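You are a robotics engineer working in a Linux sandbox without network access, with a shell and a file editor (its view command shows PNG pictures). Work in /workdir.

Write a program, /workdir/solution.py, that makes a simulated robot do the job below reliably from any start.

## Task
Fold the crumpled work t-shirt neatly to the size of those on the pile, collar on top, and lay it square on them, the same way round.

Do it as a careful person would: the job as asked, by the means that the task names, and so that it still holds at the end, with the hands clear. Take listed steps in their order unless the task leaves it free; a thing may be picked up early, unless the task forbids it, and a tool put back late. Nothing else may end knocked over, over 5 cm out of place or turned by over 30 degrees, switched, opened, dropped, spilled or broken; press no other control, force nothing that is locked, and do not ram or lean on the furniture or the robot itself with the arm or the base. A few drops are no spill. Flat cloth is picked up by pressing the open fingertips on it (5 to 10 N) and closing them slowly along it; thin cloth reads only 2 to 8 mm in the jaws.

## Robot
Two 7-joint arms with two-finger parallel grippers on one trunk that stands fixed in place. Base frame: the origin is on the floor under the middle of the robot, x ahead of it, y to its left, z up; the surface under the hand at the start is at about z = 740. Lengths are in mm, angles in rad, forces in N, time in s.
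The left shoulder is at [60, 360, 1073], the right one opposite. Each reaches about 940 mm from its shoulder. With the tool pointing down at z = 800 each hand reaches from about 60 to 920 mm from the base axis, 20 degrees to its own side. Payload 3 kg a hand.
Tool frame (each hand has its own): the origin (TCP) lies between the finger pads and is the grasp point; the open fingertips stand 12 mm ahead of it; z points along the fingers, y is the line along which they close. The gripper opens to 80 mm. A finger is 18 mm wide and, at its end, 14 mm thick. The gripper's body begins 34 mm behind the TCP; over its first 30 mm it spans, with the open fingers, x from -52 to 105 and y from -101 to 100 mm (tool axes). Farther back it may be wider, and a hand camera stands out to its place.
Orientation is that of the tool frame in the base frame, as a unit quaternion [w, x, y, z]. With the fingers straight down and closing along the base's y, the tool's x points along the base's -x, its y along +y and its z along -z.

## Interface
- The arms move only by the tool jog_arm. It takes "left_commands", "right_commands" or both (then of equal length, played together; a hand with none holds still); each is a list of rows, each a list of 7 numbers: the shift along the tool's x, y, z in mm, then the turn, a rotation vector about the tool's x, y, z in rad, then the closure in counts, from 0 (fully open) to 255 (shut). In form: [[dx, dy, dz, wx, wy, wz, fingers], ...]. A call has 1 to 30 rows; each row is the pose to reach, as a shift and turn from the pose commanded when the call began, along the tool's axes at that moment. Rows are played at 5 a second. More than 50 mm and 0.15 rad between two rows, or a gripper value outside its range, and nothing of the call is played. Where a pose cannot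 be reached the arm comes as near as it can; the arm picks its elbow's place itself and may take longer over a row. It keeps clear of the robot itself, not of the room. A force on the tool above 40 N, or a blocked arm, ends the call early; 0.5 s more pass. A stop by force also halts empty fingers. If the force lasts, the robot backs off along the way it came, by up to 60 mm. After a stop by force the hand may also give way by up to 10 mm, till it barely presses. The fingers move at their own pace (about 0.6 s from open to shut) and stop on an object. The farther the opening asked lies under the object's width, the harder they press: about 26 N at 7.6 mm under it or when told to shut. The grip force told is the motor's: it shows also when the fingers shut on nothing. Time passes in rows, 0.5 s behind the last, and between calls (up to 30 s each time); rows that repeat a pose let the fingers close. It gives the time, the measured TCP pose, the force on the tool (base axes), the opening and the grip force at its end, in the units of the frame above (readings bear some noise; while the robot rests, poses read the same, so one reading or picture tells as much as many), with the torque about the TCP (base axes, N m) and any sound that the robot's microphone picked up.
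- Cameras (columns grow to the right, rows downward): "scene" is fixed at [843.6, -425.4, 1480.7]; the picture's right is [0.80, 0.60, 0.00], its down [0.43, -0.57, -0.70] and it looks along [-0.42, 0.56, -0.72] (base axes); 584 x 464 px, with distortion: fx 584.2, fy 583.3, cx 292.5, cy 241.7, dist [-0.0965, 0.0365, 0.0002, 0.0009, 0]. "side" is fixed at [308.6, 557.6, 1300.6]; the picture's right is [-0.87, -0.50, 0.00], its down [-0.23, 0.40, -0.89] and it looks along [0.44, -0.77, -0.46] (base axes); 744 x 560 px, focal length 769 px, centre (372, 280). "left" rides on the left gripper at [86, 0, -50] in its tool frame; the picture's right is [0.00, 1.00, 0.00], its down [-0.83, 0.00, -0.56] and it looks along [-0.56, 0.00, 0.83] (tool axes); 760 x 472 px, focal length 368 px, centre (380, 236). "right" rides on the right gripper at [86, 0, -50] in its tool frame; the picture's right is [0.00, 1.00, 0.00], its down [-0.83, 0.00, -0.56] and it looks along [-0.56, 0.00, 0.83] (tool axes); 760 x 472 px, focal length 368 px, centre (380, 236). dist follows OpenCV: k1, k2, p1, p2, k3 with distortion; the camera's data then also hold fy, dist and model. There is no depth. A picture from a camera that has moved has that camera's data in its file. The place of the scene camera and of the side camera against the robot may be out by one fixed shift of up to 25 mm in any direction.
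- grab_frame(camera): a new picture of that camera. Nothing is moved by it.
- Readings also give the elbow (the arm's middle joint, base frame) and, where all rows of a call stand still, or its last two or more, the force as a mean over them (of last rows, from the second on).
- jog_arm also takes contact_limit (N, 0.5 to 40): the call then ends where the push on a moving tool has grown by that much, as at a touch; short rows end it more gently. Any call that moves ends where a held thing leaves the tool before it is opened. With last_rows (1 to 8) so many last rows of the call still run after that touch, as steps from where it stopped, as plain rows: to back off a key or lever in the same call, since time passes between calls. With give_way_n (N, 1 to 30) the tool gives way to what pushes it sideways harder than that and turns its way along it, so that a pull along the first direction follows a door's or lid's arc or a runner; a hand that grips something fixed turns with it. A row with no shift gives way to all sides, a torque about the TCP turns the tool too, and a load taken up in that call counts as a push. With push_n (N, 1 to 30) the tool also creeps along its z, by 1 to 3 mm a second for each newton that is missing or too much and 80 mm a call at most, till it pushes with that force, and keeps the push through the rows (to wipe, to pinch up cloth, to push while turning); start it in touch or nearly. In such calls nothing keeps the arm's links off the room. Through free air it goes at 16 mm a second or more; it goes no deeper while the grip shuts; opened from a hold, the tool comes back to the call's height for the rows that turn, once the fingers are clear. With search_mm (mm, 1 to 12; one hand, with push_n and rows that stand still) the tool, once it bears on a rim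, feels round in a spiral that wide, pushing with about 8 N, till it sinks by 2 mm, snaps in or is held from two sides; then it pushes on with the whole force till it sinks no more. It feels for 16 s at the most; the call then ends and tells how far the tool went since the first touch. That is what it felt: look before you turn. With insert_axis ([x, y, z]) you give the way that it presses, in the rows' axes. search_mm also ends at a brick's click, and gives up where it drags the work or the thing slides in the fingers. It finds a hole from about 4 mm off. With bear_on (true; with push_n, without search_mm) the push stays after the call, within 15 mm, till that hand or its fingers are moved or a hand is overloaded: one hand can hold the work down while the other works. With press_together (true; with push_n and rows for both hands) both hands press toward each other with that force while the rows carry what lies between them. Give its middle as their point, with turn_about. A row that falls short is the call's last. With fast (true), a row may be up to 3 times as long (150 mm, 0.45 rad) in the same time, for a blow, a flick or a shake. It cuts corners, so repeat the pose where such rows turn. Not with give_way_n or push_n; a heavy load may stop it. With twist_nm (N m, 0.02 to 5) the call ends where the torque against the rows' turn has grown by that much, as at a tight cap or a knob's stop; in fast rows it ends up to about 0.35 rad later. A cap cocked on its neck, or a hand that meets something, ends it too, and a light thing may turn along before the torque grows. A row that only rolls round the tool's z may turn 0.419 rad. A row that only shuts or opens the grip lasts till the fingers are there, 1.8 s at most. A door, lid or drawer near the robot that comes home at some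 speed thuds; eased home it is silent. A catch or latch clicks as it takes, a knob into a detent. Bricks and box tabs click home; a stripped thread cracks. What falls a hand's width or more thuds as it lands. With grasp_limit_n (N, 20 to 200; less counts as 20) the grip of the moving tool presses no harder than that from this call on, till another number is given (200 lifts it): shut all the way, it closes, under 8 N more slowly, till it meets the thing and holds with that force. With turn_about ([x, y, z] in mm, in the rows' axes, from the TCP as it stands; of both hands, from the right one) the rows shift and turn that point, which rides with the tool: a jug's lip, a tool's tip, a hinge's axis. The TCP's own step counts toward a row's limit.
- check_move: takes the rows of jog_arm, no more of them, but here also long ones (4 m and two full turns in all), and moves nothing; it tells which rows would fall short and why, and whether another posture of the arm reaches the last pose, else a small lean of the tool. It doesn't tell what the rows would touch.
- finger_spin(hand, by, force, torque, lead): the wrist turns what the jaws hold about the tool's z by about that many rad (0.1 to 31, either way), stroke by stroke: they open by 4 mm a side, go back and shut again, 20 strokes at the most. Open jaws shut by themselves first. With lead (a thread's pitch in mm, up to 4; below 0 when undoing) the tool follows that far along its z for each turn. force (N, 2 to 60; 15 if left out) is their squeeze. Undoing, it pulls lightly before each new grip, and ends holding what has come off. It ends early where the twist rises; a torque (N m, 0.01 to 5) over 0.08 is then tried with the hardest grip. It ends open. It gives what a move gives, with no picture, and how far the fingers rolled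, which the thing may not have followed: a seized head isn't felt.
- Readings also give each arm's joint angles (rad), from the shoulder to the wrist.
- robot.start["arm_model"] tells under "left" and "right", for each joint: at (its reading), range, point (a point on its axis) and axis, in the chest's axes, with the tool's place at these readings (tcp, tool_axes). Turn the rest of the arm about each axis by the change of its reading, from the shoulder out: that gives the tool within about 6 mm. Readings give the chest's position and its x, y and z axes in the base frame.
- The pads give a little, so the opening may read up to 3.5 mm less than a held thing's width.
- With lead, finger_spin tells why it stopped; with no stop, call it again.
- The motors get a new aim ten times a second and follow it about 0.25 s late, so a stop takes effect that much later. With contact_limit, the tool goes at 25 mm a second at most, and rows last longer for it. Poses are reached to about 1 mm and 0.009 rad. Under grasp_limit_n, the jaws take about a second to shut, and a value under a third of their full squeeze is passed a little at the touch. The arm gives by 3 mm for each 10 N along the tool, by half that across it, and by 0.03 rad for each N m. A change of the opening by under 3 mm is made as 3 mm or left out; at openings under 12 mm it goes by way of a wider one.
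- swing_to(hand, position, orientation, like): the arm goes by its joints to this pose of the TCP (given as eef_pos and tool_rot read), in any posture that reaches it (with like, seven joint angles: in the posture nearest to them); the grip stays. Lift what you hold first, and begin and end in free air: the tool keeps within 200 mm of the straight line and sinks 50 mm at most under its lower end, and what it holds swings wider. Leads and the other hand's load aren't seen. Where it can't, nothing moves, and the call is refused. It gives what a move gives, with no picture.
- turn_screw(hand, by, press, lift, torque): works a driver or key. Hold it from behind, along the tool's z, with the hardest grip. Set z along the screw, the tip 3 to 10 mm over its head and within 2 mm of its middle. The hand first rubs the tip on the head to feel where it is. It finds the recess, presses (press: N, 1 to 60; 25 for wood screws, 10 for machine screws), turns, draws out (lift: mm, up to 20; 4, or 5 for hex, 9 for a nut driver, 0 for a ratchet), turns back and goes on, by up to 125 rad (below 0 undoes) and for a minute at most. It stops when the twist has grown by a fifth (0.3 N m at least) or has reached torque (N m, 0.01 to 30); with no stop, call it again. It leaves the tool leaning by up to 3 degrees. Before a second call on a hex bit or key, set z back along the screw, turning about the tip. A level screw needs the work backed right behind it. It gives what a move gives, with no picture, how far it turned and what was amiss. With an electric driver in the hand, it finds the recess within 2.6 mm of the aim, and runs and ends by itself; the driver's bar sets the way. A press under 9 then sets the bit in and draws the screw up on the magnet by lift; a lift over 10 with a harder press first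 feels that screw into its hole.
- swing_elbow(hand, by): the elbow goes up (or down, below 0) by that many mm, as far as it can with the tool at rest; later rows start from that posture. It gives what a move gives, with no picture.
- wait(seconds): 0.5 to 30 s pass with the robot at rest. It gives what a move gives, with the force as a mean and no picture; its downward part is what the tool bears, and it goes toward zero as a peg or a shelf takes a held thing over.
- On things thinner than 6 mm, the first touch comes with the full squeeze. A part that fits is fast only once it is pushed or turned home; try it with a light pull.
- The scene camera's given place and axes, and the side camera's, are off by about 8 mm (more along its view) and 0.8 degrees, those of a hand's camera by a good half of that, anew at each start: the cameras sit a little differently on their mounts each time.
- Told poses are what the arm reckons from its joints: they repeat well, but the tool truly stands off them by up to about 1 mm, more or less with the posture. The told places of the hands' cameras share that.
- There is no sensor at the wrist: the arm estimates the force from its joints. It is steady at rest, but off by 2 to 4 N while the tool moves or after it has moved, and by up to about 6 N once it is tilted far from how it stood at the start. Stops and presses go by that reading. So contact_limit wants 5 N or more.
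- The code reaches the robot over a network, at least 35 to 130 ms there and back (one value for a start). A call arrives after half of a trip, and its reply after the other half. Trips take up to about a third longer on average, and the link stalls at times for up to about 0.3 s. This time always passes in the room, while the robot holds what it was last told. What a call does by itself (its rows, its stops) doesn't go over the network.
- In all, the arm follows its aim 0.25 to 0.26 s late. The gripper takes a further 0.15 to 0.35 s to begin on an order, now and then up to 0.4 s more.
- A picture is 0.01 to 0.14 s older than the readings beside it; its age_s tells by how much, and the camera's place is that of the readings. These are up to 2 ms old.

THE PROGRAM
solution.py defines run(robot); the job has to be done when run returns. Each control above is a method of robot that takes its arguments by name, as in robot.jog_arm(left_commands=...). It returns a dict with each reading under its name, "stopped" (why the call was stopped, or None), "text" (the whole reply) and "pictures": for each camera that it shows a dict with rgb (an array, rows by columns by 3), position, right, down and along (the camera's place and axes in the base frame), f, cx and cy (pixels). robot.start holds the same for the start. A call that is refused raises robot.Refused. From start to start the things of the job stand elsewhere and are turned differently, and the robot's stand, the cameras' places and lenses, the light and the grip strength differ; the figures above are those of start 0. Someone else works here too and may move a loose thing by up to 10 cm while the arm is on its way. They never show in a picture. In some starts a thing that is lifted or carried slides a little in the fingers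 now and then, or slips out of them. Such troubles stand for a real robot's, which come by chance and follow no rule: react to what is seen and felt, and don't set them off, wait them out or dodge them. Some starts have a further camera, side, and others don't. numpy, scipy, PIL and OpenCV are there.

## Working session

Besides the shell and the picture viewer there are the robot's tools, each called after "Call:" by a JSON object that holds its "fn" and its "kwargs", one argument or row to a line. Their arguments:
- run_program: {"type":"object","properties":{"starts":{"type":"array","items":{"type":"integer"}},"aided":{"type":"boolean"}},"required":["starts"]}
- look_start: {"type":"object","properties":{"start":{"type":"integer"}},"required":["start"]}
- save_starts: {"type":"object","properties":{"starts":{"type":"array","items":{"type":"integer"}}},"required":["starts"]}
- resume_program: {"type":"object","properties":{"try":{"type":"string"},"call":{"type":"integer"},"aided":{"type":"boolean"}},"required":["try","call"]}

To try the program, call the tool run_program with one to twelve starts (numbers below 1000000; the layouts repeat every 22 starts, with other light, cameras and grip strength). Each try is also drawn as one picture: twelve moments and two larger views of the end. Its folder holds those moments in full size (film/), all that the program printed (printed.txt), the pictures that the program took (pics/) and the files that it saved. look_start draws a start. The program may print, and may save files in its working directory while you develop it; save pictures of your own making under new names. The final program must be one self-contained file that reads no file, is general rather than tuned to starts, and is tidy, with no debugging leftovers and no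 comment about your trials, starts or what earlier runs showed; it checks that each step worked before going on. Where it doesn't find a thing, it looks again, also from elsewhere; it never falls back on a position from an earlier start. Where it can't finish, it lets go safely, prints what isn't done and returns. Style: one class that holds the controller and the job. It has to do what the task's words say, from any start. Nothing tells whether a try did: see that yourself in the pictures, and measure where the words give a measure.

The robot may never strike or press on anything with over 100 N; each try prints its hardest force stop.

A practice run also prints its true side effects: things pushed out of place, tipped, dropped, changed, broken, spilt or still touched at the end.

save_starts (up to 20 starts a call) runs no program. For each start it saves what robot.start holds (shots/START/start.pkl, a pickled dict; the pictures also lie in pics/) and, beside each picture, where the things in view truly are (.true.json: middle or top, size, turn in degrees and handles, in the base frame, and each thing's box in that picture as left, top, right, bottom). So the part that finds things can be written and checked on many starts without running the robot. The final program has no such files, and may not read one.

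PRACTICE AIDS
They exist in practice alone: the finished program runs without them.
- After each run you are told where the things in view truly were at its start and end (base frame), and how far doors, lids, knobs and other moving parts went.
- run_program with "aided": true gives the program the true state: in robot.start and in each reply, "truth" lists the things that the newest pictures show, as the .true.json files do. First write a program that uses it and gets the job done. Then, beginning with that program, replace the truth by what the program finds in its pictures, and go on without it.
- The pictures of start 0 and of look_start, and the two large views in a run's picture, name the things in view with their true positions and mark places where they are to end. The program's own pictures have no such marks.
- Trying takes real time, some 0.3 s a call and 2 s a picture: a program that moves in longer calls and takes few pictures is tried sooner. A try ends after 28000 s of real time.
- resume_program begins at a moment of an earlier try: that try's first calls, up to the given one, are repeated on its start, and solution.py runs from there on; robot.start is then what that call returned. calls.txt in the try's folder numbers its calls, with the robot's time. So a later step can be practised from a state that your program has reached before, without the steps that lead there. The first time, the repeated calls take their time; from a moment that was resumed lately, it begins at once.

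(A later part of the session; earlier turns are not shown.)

```bash
cd /workdir; ls; ls runs | tail -20; wc -l dev/main.py; for s in 0 14 19; do echo "== $s"; grep -v '^[0-9]*   [.TP] ' runs/064_start$s/log.txt | cut -c1-220 | head -70; done
```

```text
dev
pics
runs
shots
solution.py
start0
tmp
062_start7
062_start8
063_start0
063_start11
063_start13
063_start14
063_start15
063_start19
063_start5
063_start6
063_start7
063_start9
064_start0
064_start10
064_start14
064_start15
064_start19
064_start6
064_start7
064_start8
964 dev/main.py
== 0
5 pile [[801 -494] -2.93]
5 edge 538 near 500 hem -179
12 bias right [6 -1] 0.01
24 bias left [0 -4] 0.01
30 pile [[794 -491] -2.54]
36 neck [3.5 None]
36 heap 1 [729 293]
62 pile [[794 -491] -2.51]
62 shove 90 361 [779 -667 758] [815 -283 758]
79 pile [[823 -131] -1.68]
88 draw [677 -130] 70
103 pile [[714 -133] -1.8]
111 draw [677 -130] 30
123 pile [[681 -129] -1.67]
123 shove -90 352 [688 50 759] [658 -325 759]
138 pile [[648 -474] -5.19]
138 shove 0 146 [425 -454 759] [597 -467 759]
145 jam
146 jam
147 jam
152 pile [[721 -478] -4.41]
152 shove 0 74 [498 -460 759] [597 -468 759]
158 jam
160 jam
161 jam
166 pile [[753 -482] -4.45]
166 shove 0 41 [530 -465 759] [597 -470 759]
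172 jam
173 jam
174 jam
179 pile [[777 -485] -4.55]
179 shove 0 16.72 [554 -467 759] [597 -471 759]
191 pile [[795 -487] -4.67]
191 returned [[795 -487] -4.67] [[794 -491] -2.51]
== 14
5 pile [[823 -522] -1.67]
5 edge 536 near 498 hem -182
12 bias right [5 1] 0.01
24 bias left [-5 -5] 0
30 pile [[824 -524] -1.21]
36 neck [3.5 None]
36 heap 1 [640 252]
61 pile [[824 -523] -1.22]
61 shove 90 394 [763 -699 758] [843 -283 758]
78 pile [[854 -128] -0.19]
86 draw [683 -130] 100
100 pile [[700 -135] 0.51]
100 shove -90 381 [698 46 759] [677 -360 759]
117 pile [[673 -508] -3.99]
117 shove 0 152 [448 -493 759] [627 -503 759]
124 jam
125 jam
126 jam
131 pile [[722 -509] -3.28]
131 shove 0 102 [499 -497 759] [627 -504 759]
137 jam
138 jam
139 jam
144 pile [[742 -511] -3.35]
144 shove 0 83 [518 -498 759] [627 -504 759]
151 jam
152 jam
153 jam
158 pile [[774 -512] -2.83]
158 shove 0 51 [550 -501 759] [627 -505 759]
164 jam
166 jam
167 jam
171 pile [[812 -516] -3.29]
171 returned [[812 -516] -3.29] [[824 -523] -1.22]
== 19
5 pile [[712 -430] 9.56]
5 edge 380 near 440 hem -186
13 bias right [-2 -1] 0.01
25 bias left [-0 1] 0.01
30 pile [[715 -429] 9.33]
36 neck [3.5 None]
36 heap 1 [593 355]
67 pile [[715 -429] 9.34]
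67 shove 90 303 [743 -604 758] [701 -279 758]
83 pile [[676 -127] 10.3]
83 shove -90 305 [645 50 759] [687 -277 759]
99 pile [[713 -424] 8.54]
99 returned [[713 -424] 8.54] [[715 -429] 9.34]
```

```bash
cd /workdir; sed -n 1,470p dev/main.py
```

```text
"""Fold a crumpled t-shirt and lay it on the pile, with two arms and their hand cameras.

The shirt is untangled by hanging it from one hand after the other, laid face down across the
bench, folded at both sides and at the hem, and turned over onto the pile. Only one arm reaches
the pile, so the pile is slid between the arms for that step and slid back afterwards.

Lengths are in mm and angles in degrees, in the base frame. A hand's pose is its point, its yaw
and its lean: the angle of the fingers from straight down, as a vector that points their way.
"""
import itertools

import cv2
import numpy as np
from scipy import ndimage
from scipy.spatial.transform import Rotation

LEFT, RIGHT = 'left', 'right'
HANDS = (LEFT, RIGHT)
OTHER = {LEFT: RIGHT, RIGHT: LEFT}
SIDE = {LEFT: 1, RIGHT: -1}
OPEN, SHUT = 0, 255
UPRIGHT = (0., 0.)
DOWN = np.diag([-1., 1., -1.])

# Arm geometry.
SHOULDER = {LEFT: np.array([60., 360., 1073.]), RIGHT: np.array([60., -360., 1073.])}
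TOOL_LENGTH, WRIST_OFFSET, ARM_LENGTH, FINGERTIP = 210., 88., 706., 12.
CAMERA = np.array([86., 0., -50.])

# Heights of the bench and of the top of the pile.
BENCH, PILE_TOP = 740., 779.

# Plan view of the bench: its corner, the size of a cell and the number of cells.
MAP_CORNER, CELL, MAP_SHAPE = np.array([250., -950.]), 2., (450, 850)

# The flat shirt: its length, its neck opening, and distances from its middle line.
SHIRT_LENGTH, NECK_WIDTH, NECK_DEPTH = 660., 150., 20.
SIDE_SEAM, SLEEVE_TIP = 235., 352.

# A shirt on the pile: its size, and its middle as seen from the middle of its print.
PILE_LENGTH, PILE_WIDTH, PRINT_TO_MIDDLE = 372., 286., np.array([13., 2.])

# The folds are made a little tighter than that, since they relax when the shirt is lifted.
HALF_WIDTH, FOLDED_LENGTH = PILE_WIDTH / 2 - 8, PILE_LENGTH - 27

# No fresh attempt is begun after this many seconds.
PATIENCE = 1500.


class ShirtFolder:
    """The controller and the job. A step that does not work raises RuntimeError."""

    def __init__(self, robot):
        self.robot = robot
        self.state = robot.start
        self.grip = {h: round(SHUT * (1 - min(self.width(h), 80) / 80)) for h in HANDS}
        self.bias = {h: np.zeros(2) for h in HANDS}     # how far out each camera sees the bench
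        self.edge = None        # x of the bench's front edge
        self.near = None        # x planned for the shirt's near fold
        self.hem = None         # y planned for the shirt's hem
        self.pile = None        # the pile's middle and yaw, as last seen
        self.home = None        # where the pile belongs, while it is elsewhere
        self.loaded = False     # whether the shirt lies on the pile
        self.mark = PRINT_TO_MIDDLE, 0.     # the pile's middle and yaw from the print on top of it

    def note(self, *words):
        pass

    # ---------------------------------------------------------------- geometry

    @staticmethod
    def unit(angle):
        return np.array([np.cos(np.radians(angle)), np.sin(np.radians(angle))])

    @staticmethod
    def heading(vector):
        return np.degrees(np.arctan2(vector[1], vector[0]))

    @staticmethod
    def tool(yaw, lean):
        tilt = Rotation.from_rotvec(np.radians([lean[1], -lean[0], 0]))
        return (tilt * Rotation.from_euler('z', yaw, degrees=True)).as_matrix() @ DOWN

    @staticmethod
    def fingers(lean):
        """The way the fingers point."""
        tilt = np.radians(np.linalg.norm(lean))
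        return np.append(np.radians(lean) * np.sinc(tilt / np.pi), -np.cos(tilt))

    def overreach(self, hand, point, lean):
        """By how much the arm is too short for a pose."""
        axis = self.fingers(lean)
        arm = point - TOOL_LENGTH * axis - SHOULDER[hand]
        along = arm @ axis
        return np.hypot(along, np.linalg.norm(arm - along * axis) - WRIST_OFFSET) - ARM_LENGTH

    def reaches(self, hand, point, lean):
        return self.overreach(hand, point, lean) <= 0

    def reaching_lean(self, hand, point, lean):
        """The lean, bent away from the shoulder as far as the reach to a point needs."""
        if self.reaches(hand, point, lean):
            return np.array(lean, float)
        leans = np.linspace(lean, 80 * self.unit(self.heading(point - SHOULDER[hand])), 81)
        return min(leans, key=lambda bent: max(self.overreach(hand, point, bent), 0))

    def pinch_attitude(self, hand, spot, yaws, least_tilt=5.):
        """A yaw and a lean with which both fingertips reach a spot on the bench, or None."""
        for yaw in yaws:
            camera_down = self.unit(yaw) @ (spot - SHOULDER[hand][:2]) > 0
            for tilt in np.arange(least_tilt, 21 if camera_down else 36, 2.5):
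                lean = tilt * self.unit(yaw if camera_down else yaw + 180)
                if self.reaches(hand, np.append(spot, BENCH) - FINGERTIP * self.fingers(lean), lean):
                    return yaw, lean
        return None

    # ---------------------------------------------------------------- motion

    def position(self, hand):
        return np.array(self.state[hand + '_eef_pos'], float)

    def rotation(self, hand):
        w, x, y, z = self.state[hand + '_tool_rot']
        return Rotation.from_quat([x, y, z, w]).as_matrix()

    def attitude(self, hand):
        """The measured yaw, within the wrist's range, and the lean."""
        rotation = self.rotation(hand)
        lean = np.degrees(np.arccos(np.clip(-rotation[2, 2], -1, 1))) * self.unit(self.heading(rotation[:, 2]))
        yaw = self.heading((DOWN @ self.tool(0, lean).T @ rotation @ DOWN)[:, 0])
        lowest = -180 - SIDE[hand] * 60
        return (yaw - lowest) % 360 + lowest, lean

    def width(self, hand):
        return self.state[hand + '_grip_width']

    def holds(self, hand):
        return self.grip[hand] == SHUT and self.width(hand) > 1.3

    def jog(self, **arguments):
        try:
            self.state = self.robot.jog_arm(**arguments)
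        except self.robot.Refused as refusal:
            raise RuntimeError(f'a move was refused: {refusal}') from refusal
        if self.state['stopped']:
            raise RuntimeError(f"a move was stopped: {self.state['stopped']}")

    def rows(self, paths, step):
        """For each hand, the points and rotations of the rows that lead through its waypoints."""
        now = {h: np.hstack([self.position(h), *self.attitude(h)]) for h in paths}
        rows = [{h: (self.position(h), self.rotation(h)) for h in paths}]

        def add(start, goal, low, high, depth=0):
            row = {}
            for hand in paths:
                pose = start[hand] + high * (goal[hand] - start[hand])
                row[hand] = pose[:3], self.tool(pose[3], self.reaching_lean(hand, pose[:3], pose[4:]))
            turn = max(Rotation.from_matrix(rows[-1][h][1].T @ row[h][1]).magnitude() for h in paths)
            if turn > .14 and depth < 6:
                add(start, goal, low, (low + high) / 2, depth + 1)
                add(start, goal, (low + high) / 2, high, depth + 1)
            else:
                rows.append(row)

        for waypoints in zip(*paths.values()):
            goal = {h: np.hstack([old if new is None else new
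                                  for old, new in zip(np.split(now[h], [3, 4]), (*waypoint, None, None))])
                    for h, waypoint in zip(paths, waypoints)}
            count = max(np.ceil(max(np.linalg.norm((goal[h] - now[h])[:3]) / step,
                                    np.linalg.norm((goal[h] - now[h])[3:]) / 7.5, 1)) for h in paths)
            for k in np.arange(count):
                add(now, goal, k / count, (k + 1) / count)
            now = goal
        return rows[1:]

    def move(self, step=45., options=(), **paths):
        """Take the hands together through waypoints (point, yaw, lean); what is left out is kept."""
        rows = self.rows(paths, step)
        for first in range(0, len(rows), 30):
            part, commands = rows[first:first + 30], dict(options)
            for hand in paths:
                start, turned = self.position(hand), self.rotation(hand)
                commands[hand + '_commands'] = [
                    [*(turned.T @ (row[hand][0] - start)).tolist(),
                     *Rotation.from_matrix(turned.T @ row[hand][1]).as_rotvec().tolist(), self.grip[hand]]
                    for row in part]
            self.jog(**commands)
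            for hand in paths:
                if np.linalg.norm(self.position(hand) - part[-1][hand][0]) > 25:
                    raise RuntimeError(f'the {hand} hand did not reach {part[-1][hand][0].round()}')

    def shift(self, hand, *offset):
        return self.position(hand) + offset

    def set_grips(self, hands, closures, **options):
        self.grip.update({h: int(closures[-1]) for h in hands})
        self.jog(**{h + '_commands': [[0, 0, 0, 0, 0, 0, int(c)] for c in closures] for h in hands}, **options)

    def swing(self, hand, point, yaw, lean=UPRIGHT):
        """Bring an empty hand through free air to a pose, in an easy posture."""
        point = np.array(point, float)
        lean = self.reaching_lean(hand, point, lean)
        bearing = np.radians(self.heading(point - SHOULDER[hand]))
        x, y, z, w = Rotation.from_matrix(self.tool(yaw, lean)).as_quat().tolist()
        posture = [-SIDE[hand] * bearing, .5, 0, 2, 0, .9, -SIDE[hand] * (bearing - np.radians(yaw))]
        try:
            self.state = self.robot.swing_to(hand=hand, position=point.tolist(), orientation=[w, x, y, z],
                                             like=[float(q) for q in posture])
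        except self.robot.Refused:
            self.note('swing refused', hand, point, yaw, lean)
            self.move(**{hand: [(point, yaw, lean)]})
        if self.state['stopped']:
            raise RuntimeError(f"a swing was stopped: {self.state['stopped']}")

    def park(self, hand):
        place = np.array([400., SIDE[hand] * 540., 1150.])
        if np.linalg.norm(self.position(hand) - place) > 20 and not self.holds(hand):
            self.swing(hand, place, -SIDE[hand] * 45)

    def press(self, hands, closures):
        """Work the fingers while their tips press on the cloth. A fingertip that rubs on the bare
        bench can stop the call, which is then taken up again."""
        for _ in range(3):
            try:
                return self.set_grips(hands, closures, push_n=7)
            except RuntimeError:
                closures = closures[-1:] * 2
        self.set_grips(hands, closures)

    def pinch(self, targets, opening=40., height=BENCH + 2):
        """Pinch up cloth. For each hand, targets has a spot, the way further into the cloth from
        there, and the choice of attitudes. A hand that catches too little tries again further in."""
        hands, spots = list(targets), {}
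        for attempt, enough in enumerate((2., 1.9, 1.6)):
            closure, paths = round(SHUT * (1 - (opening + 8 * attempt) / 80)), {}
            for hand in hands:
                spot, inward, *choice = targets[hand]
                spots[hand] = spot + 7 * attempt * np.asarray(inward) / np.linalg.norm(inward)
                attitude = self.pinch_attitude(hand, spots[hand], *choice)
                if attitude is None:
                    raise RuntimeError(f'the {hand} hand cannot reach the cloth at {spot.round()}')
                point = np.append(spots[hand], height) - FINGERTIP * self.fingers(attitude[1])
                paths[hand] = [(point + [0, 0, rise], *attitude) for rise in (120, 70, 35, 15, 6)]
                self.grip[hand] = closure
            for hand in hands if attempt == 0 else ():
                self.swing(hand, *paths[hand][0])
            self.move(**{h: paths[h][2 if attempt else 1:] for h in hands})
            self.press(hands, [closure] * 4)
            self.press(hands, [(closure + SHUT) // 2, SHUT, SHUT])
            hands = [h for h in hands if self.width(h) < enough]
            if not hands:
                return spots
            self.note('missed', hands)
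            self.grip.update({h: closure for h in hands})
            self.move(**{h: [(self.shift(h, 0, 0, rise),) for rise in (2, 3, 4, 5, 30)] for h in hands})
        raise RuntimeError(f'the {hands[0]} hand did not catch the cloth')

    def carry(self, step=45., **paths):
        self.move(step, **paths)
        for hand in paths:
            if not self.holds(hand):
                raise RuntimeError(f'the cloth slipped from the {hand} hand')

    def let_go(self, *hands):
        """Open a little, so as not to spread the cloth, and rise clear of it."""
        self.set_grips(hands, [145] * 3)
        self.move(**{h: [(self.shift(h, 0, 0, 90),)] for h in hands})

    def tension(self):
        self.set_grips(HANDS, [SHUT] * 3)
        return (self.state['right_ft_force'][1] - self.state['left_ft_force'][1]) / 2

    def stretch(self, most, step):
        """Widen the slack cloth between the hands until it pulls; returns the span."""
        slack = self.tension()
        while (span := self.position(LEFT)[1] - self.position(RIGHT)[1]) < most:
            self.carry(12, left=[(self.shift(LEFT, 0, step, 0),)])
            pull = self.tension() - slack
            self.note('pull', span + step, pull)
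            if pull > 2.5:
                return span + step
        return span

    @staticmethod
    def arc(start, end, rise, yaw, lean, tilt, count=6):
        """Waypoints of a low arc that folds cloth over towards the robot."""
        angles = np.pi * np.arange(1, count + 1) / count
        return [(np.append(start + t * (end - start), BENCH + 29 + rise * np.sin(angle)), yaw,
                 (1 - t) * lean + t * np.array([tilt, 0.]))
                for angle, t in zip(angles, (1 - np.cos(angles)) / 2)]

    # ---------------------------------------------------------------- vision

    def picture(self, hand):
        picture = self.robot.grab_frame(camera=hand)['pictures'][hand]
        error = np.append(self.bias[hand] @ self.axes(self.attitude(hand)[0]), 0)
        return {**picture, 'position': picture['position'] - error}

    def calibrate(self, hand, spot, height):
        """Look straight down on a garment twice from one place, with the hand turned half round
        in between. The camera's error turns with the hand, and so moves the garment."""
        self.park(OTHER[hand])
        column, views = int((spot[1] - MAP_CORNER[1]) / CELL), []
        for yaw in (SIDE[hand] * 90, -SIDE[hand] * 90):
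            lean = -28 * self.unit(yaw)
            self.swing(hand, [min(spot[0], 600), spot[1], 1320] - self.tool(yaw, lean) @ CAMERA, yaw, lean)
            views.append(self.classify(self.picture(hand), height)[0][:, column - 100:column + 100].astype(np.float32))
        misfit = cv2.matchTemplate(views[0], views[1][16:-16, 16:-16], cv2.TM_SQDIFF)
        shift = CELL * (np.array(np.unravel_index(misfit.argmin(), misfit.shape)) - 16)
        if misfit.min() < .1 * views[1].sum() and np.abs(shift).max() < 16 * CELL:
            self.bias[hand] = self.axes(SIDE[hand] * 90) @ shift / 2
        self.note('bias', hand, self.bias[hand], misfit.min() / views[1].sum())

    def look(self, hand, x, y, z=1330.):
        """A picture of the bench from above, with the other hand out of the way."""
        self.park(OTHER[hand])
        self.swing(hand, [x, y, z], 0, (-12., 0.))
        return self.picture(hand)

    @staticmethod
    def cells():
        return MAP_CORNER + CELL * np.stack(np.indices(MAP_SHAPE), -1)

    def classify(self, picture, height):
        """Plan views at a height of where a picture shows cloth, the bench, and white print."""
        rays = np.dstack([self.cells(), np.full(MAP_SHAPE, height)]) - np.asarray(picture['position'])
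        depth = np.maximum(rays @ picture['along'], 1.)
        column = picture['f'] * (rays @ picture['right']) / depth + picture['cx'] - .5
        row = picture['f'] * (rays @ picture['down']) / depth + picture['cy'] - .5
        smooth = cv2.GaussianBlur(np.asarray(picture['rgb'], np.float32), (0, 0), .8)
        rgb = cv2.remap(smooth, column.astype(np.float32), row.astype(np.float32), cv2.INTER_LINEAR)
        light = rgb.sum(2) + 1
        red, green, blue = np.moveaxis(rgb, 2, 0) / light
        bench = (green - blue > .03) & (red < .28) & (light > 25)
        if bench.sum() < 2000:
            raise RuntimeError('the bench is not in view')
        bluish = (blue - green > .1 - np.median((green - blue)[bench])) & (blue - red > .08) & (light > 60)
        plastic = ndimage.binary_opening(bluish & (red < .15) & (blue - green > .18), iterations=2)
        cloth = bluish & ~ndimage.binary_dilation(plastic, iterations=12)
        cloth = ndimage.binary_opening(ndimage.binary_closing(cloth))
        filled = ndimage.binary_fill_holes(cloth)
        white = filled & ~cloth & (light > (np.median(light[cloth]) if cloth.any() else 0))
        return filled, bench, white

    @staticmethod
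    def area(mask):
        return mask.sum() * CELL ** 2

    @staticmethod
    def parts(mask):
        """The connected parts of a plan view that could be a garment, the largest first."""
        labels, count = ndimage.label(mask)
        areas = np.bincount(labels.ravel(), minlength=count + 1)[1:] * CELL ** 2
        return [labels == k + 1 for k in np.argsort(-areas) if areas[k] > 8000]

    @staticmethod
    def outline(mask):
        contours, _ = cv2.findContours(mask.astype(np.uint8), cv2.RETR_EXTERNAL, cv2.CHAIN_APPROX_NONE)
        points = MAP_CORNER + CELL * max(contours, key=len)[:, 0, ::-1]
        return ndimage.gaussian_filter1d(points, 1.2, axis=0, mode='wrap')

    @staticmethod
    def farthest(points, direction):
        if not len(points):
            raise RuntimeError('the shirt has not the shape that was expected')
        return points[np.argmax(points @ np.asarray(direction, float))]

    def inside(self, mask, point, radius):
        """The middle of the cloth that lies within a radius of a point on its outline."""
        cells = self.cells()[mask]
        return cells[np.linalg.norm(cells - point, axis=1) < radius].mean(0)

    def extent(self, mask, axis, at, half=12.):
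        """Where a plan view begins and ends along an axis, in a band at a place on the other axis."""
        first, last = np.round((np.array([at - half, at + half]) - MAP_CORNER[1 - axis]) / CELL).astype(int)
        band = np.moveaxis(mask, axis, 0)[:, first:last + 1]
        band = band[:, band.any(0)]
        if not band.size:
            raise RuntimeError('the shirt has not the shape that was expected')
        ends = np.median(np.argmax(band, 0)), len(band) - 1 - np.median(np.argmax(band[::-1], 0))
        return MAP_CORNER[axis] + CELL * np.array(ends)

    def neck(self, mask, facing, within, worst):
        """The two collar tips, the farther first, of a neck opening that faces about a heading.
        None if no hollow of the outline fits better than the worst score."""
        points = self.outline(mask)
        hull = np.sort(cv2.convexHull(points.astype(np.float32), returnPoints=False)[:, 0])
        best = worst, None
        for first, last in zip(hull, np.append(hull[1:], hull[0] + len(points))):
            pocket = points[np.arange(first, last + 1) % len(points)]
            chord = np.linalg.norm(pocket[-1] - pocket[0])
            if chord < 100:
                continue
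            along = (pocket[-1] - pocket[0]) / chord
            outward = np.array([along[1], -along[0]])
            outward *= np.sign(outward @ (pocket[0] - points.mean(0)))
            share = (pocket - pocket[0]) @ along / chord
            misfit = (pocket[0] - pocket) @ outward - 4 * NECK_DEPTH * share * (1 - share)
            score = abs(chord - NECK_WIDTH) / 12 + np.sqrt(np.mean(misfit ** 2)) / 1.8
            if score < best[0] and outward @ self.unit(facing) > self.unit(within)[0]:
                best = score, sorted(pocket[[0, -1]], key=lambda tip: -tip[0])
        self.note('neck', best)
        return best[1]

    def on_shoulder(self, points, tips, distance):
        """The point of the outline at a distance from the far collar tip, away from the neck."""
        away = (tips[0] - tips[1]) / np.linalg.norm(tips[0] - tips[1])
        ring = points[np.abs(np.linalg.norm(points - tips[0], axis=1) - distance) < 2.5]
        return self.farthest(ring[(ring - tips[0]) @ away > .5 * distance], [-away[1], away[0]])

    def rectangle(self, mask, along=0.):
        """Centre, yaw, length and width of a folded garment that lies about along a heading."""
        points = self.outline(mask)

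        def box(yaw):
            axes = self.axes(yaw)
            local = points @ axes.T
            low, high = local.min(0), local.max(0)
            gap = np.minimum(local - low, high - local).min(1)
            return np.minimum(gap, 25).mean(), (low + high) / 2 @ axes, yaw, *(high - low)

        return min((box(yaw) for yaw in along + np.arange(-40, 40.1, .5)), key=lambda fit: fit[0])[1:]

    def axes(self, yaw):
        return np.array([self.unit(yaw), self.unit(yaw + 90)])

    def footprint(self, margin):
        local = np.abs((self.cells() - self.pile[0]) @ self.axes(self.pile[1]).T)
        return (local < np.array([PILE_LENGTH, PILE_WIDTH]) / 2 + margin).all(2)

    def see_print(self, picture):
        """The middle and the yaw of the print on top of the pile, if the picture shows it."""
        cloth, _, white = self.classify(picture, PILE_TOP + 22 * self.loaded)
        found = []
        for part in self.parts(cloth):
            centre, _, length, width = self.rectangle(part)
            cells = self.cells()[white & part]
            cells = cells[np.linalg.norm(cells - centre, axis=1) < 150]
            if (-80 < length - PILE_LENGTH < 90 and -60 < width - PILE_WIDTH < 90
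                    and self.area(part) > .75 * length * width and len(cells) * CELL ** 2 > 1500):
                narrow = np.linalg.eigh(np.cov(cells.T))[1][:, 0]
                found.append((cells.mean(0), (self.heading(narrow) + 90) % 180 - 90))
        return min(found, key=lambda pose: pose[0][1]) if found else None

    def find_print(self):
        """Look for the pile where it was last seen, then along the bench. Returns the picture and
        the middle and the yaw of the print on top."""
        places = [(560., -450.), (540., -150.), (600., -650.)]
        if self.pile is not None:
            places.insert(0, (np.clip(self.pile[0][0] - 90, 500, 700), min(self.pile[0][1], -50)))
        for x, y in places:
            picture = self.look(RIGHT, x, y, 1270.)
            pose = self.see_print(picture)
            if pose is not None:
                return picture, *pose
        raise RuntimeError('the pile was not found')

    def find_pile(self):
        picture, middle, yaw = self.find_print()
        self.pile = middle + self.mark[0] @ self.axes(yaw), yaw + self.mark[1]
        self.note('pile', self.pile)
        return picture

    def see_shirt(self, picture, height=BENCH + 5):
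        """Plan views of the shirt and of its print, or None."""
        cloth, _, white = self.classify(picture, height)
        pile = self.footprint(25)
        parts = [part for part in self.parts(cloth) if (part & pile).sum() < .6 * part.sum()]
        parts = self.parts(parts[0] & ~pile) if parts else []
        return (parts[0], white & parts[0]) if parts else None
```

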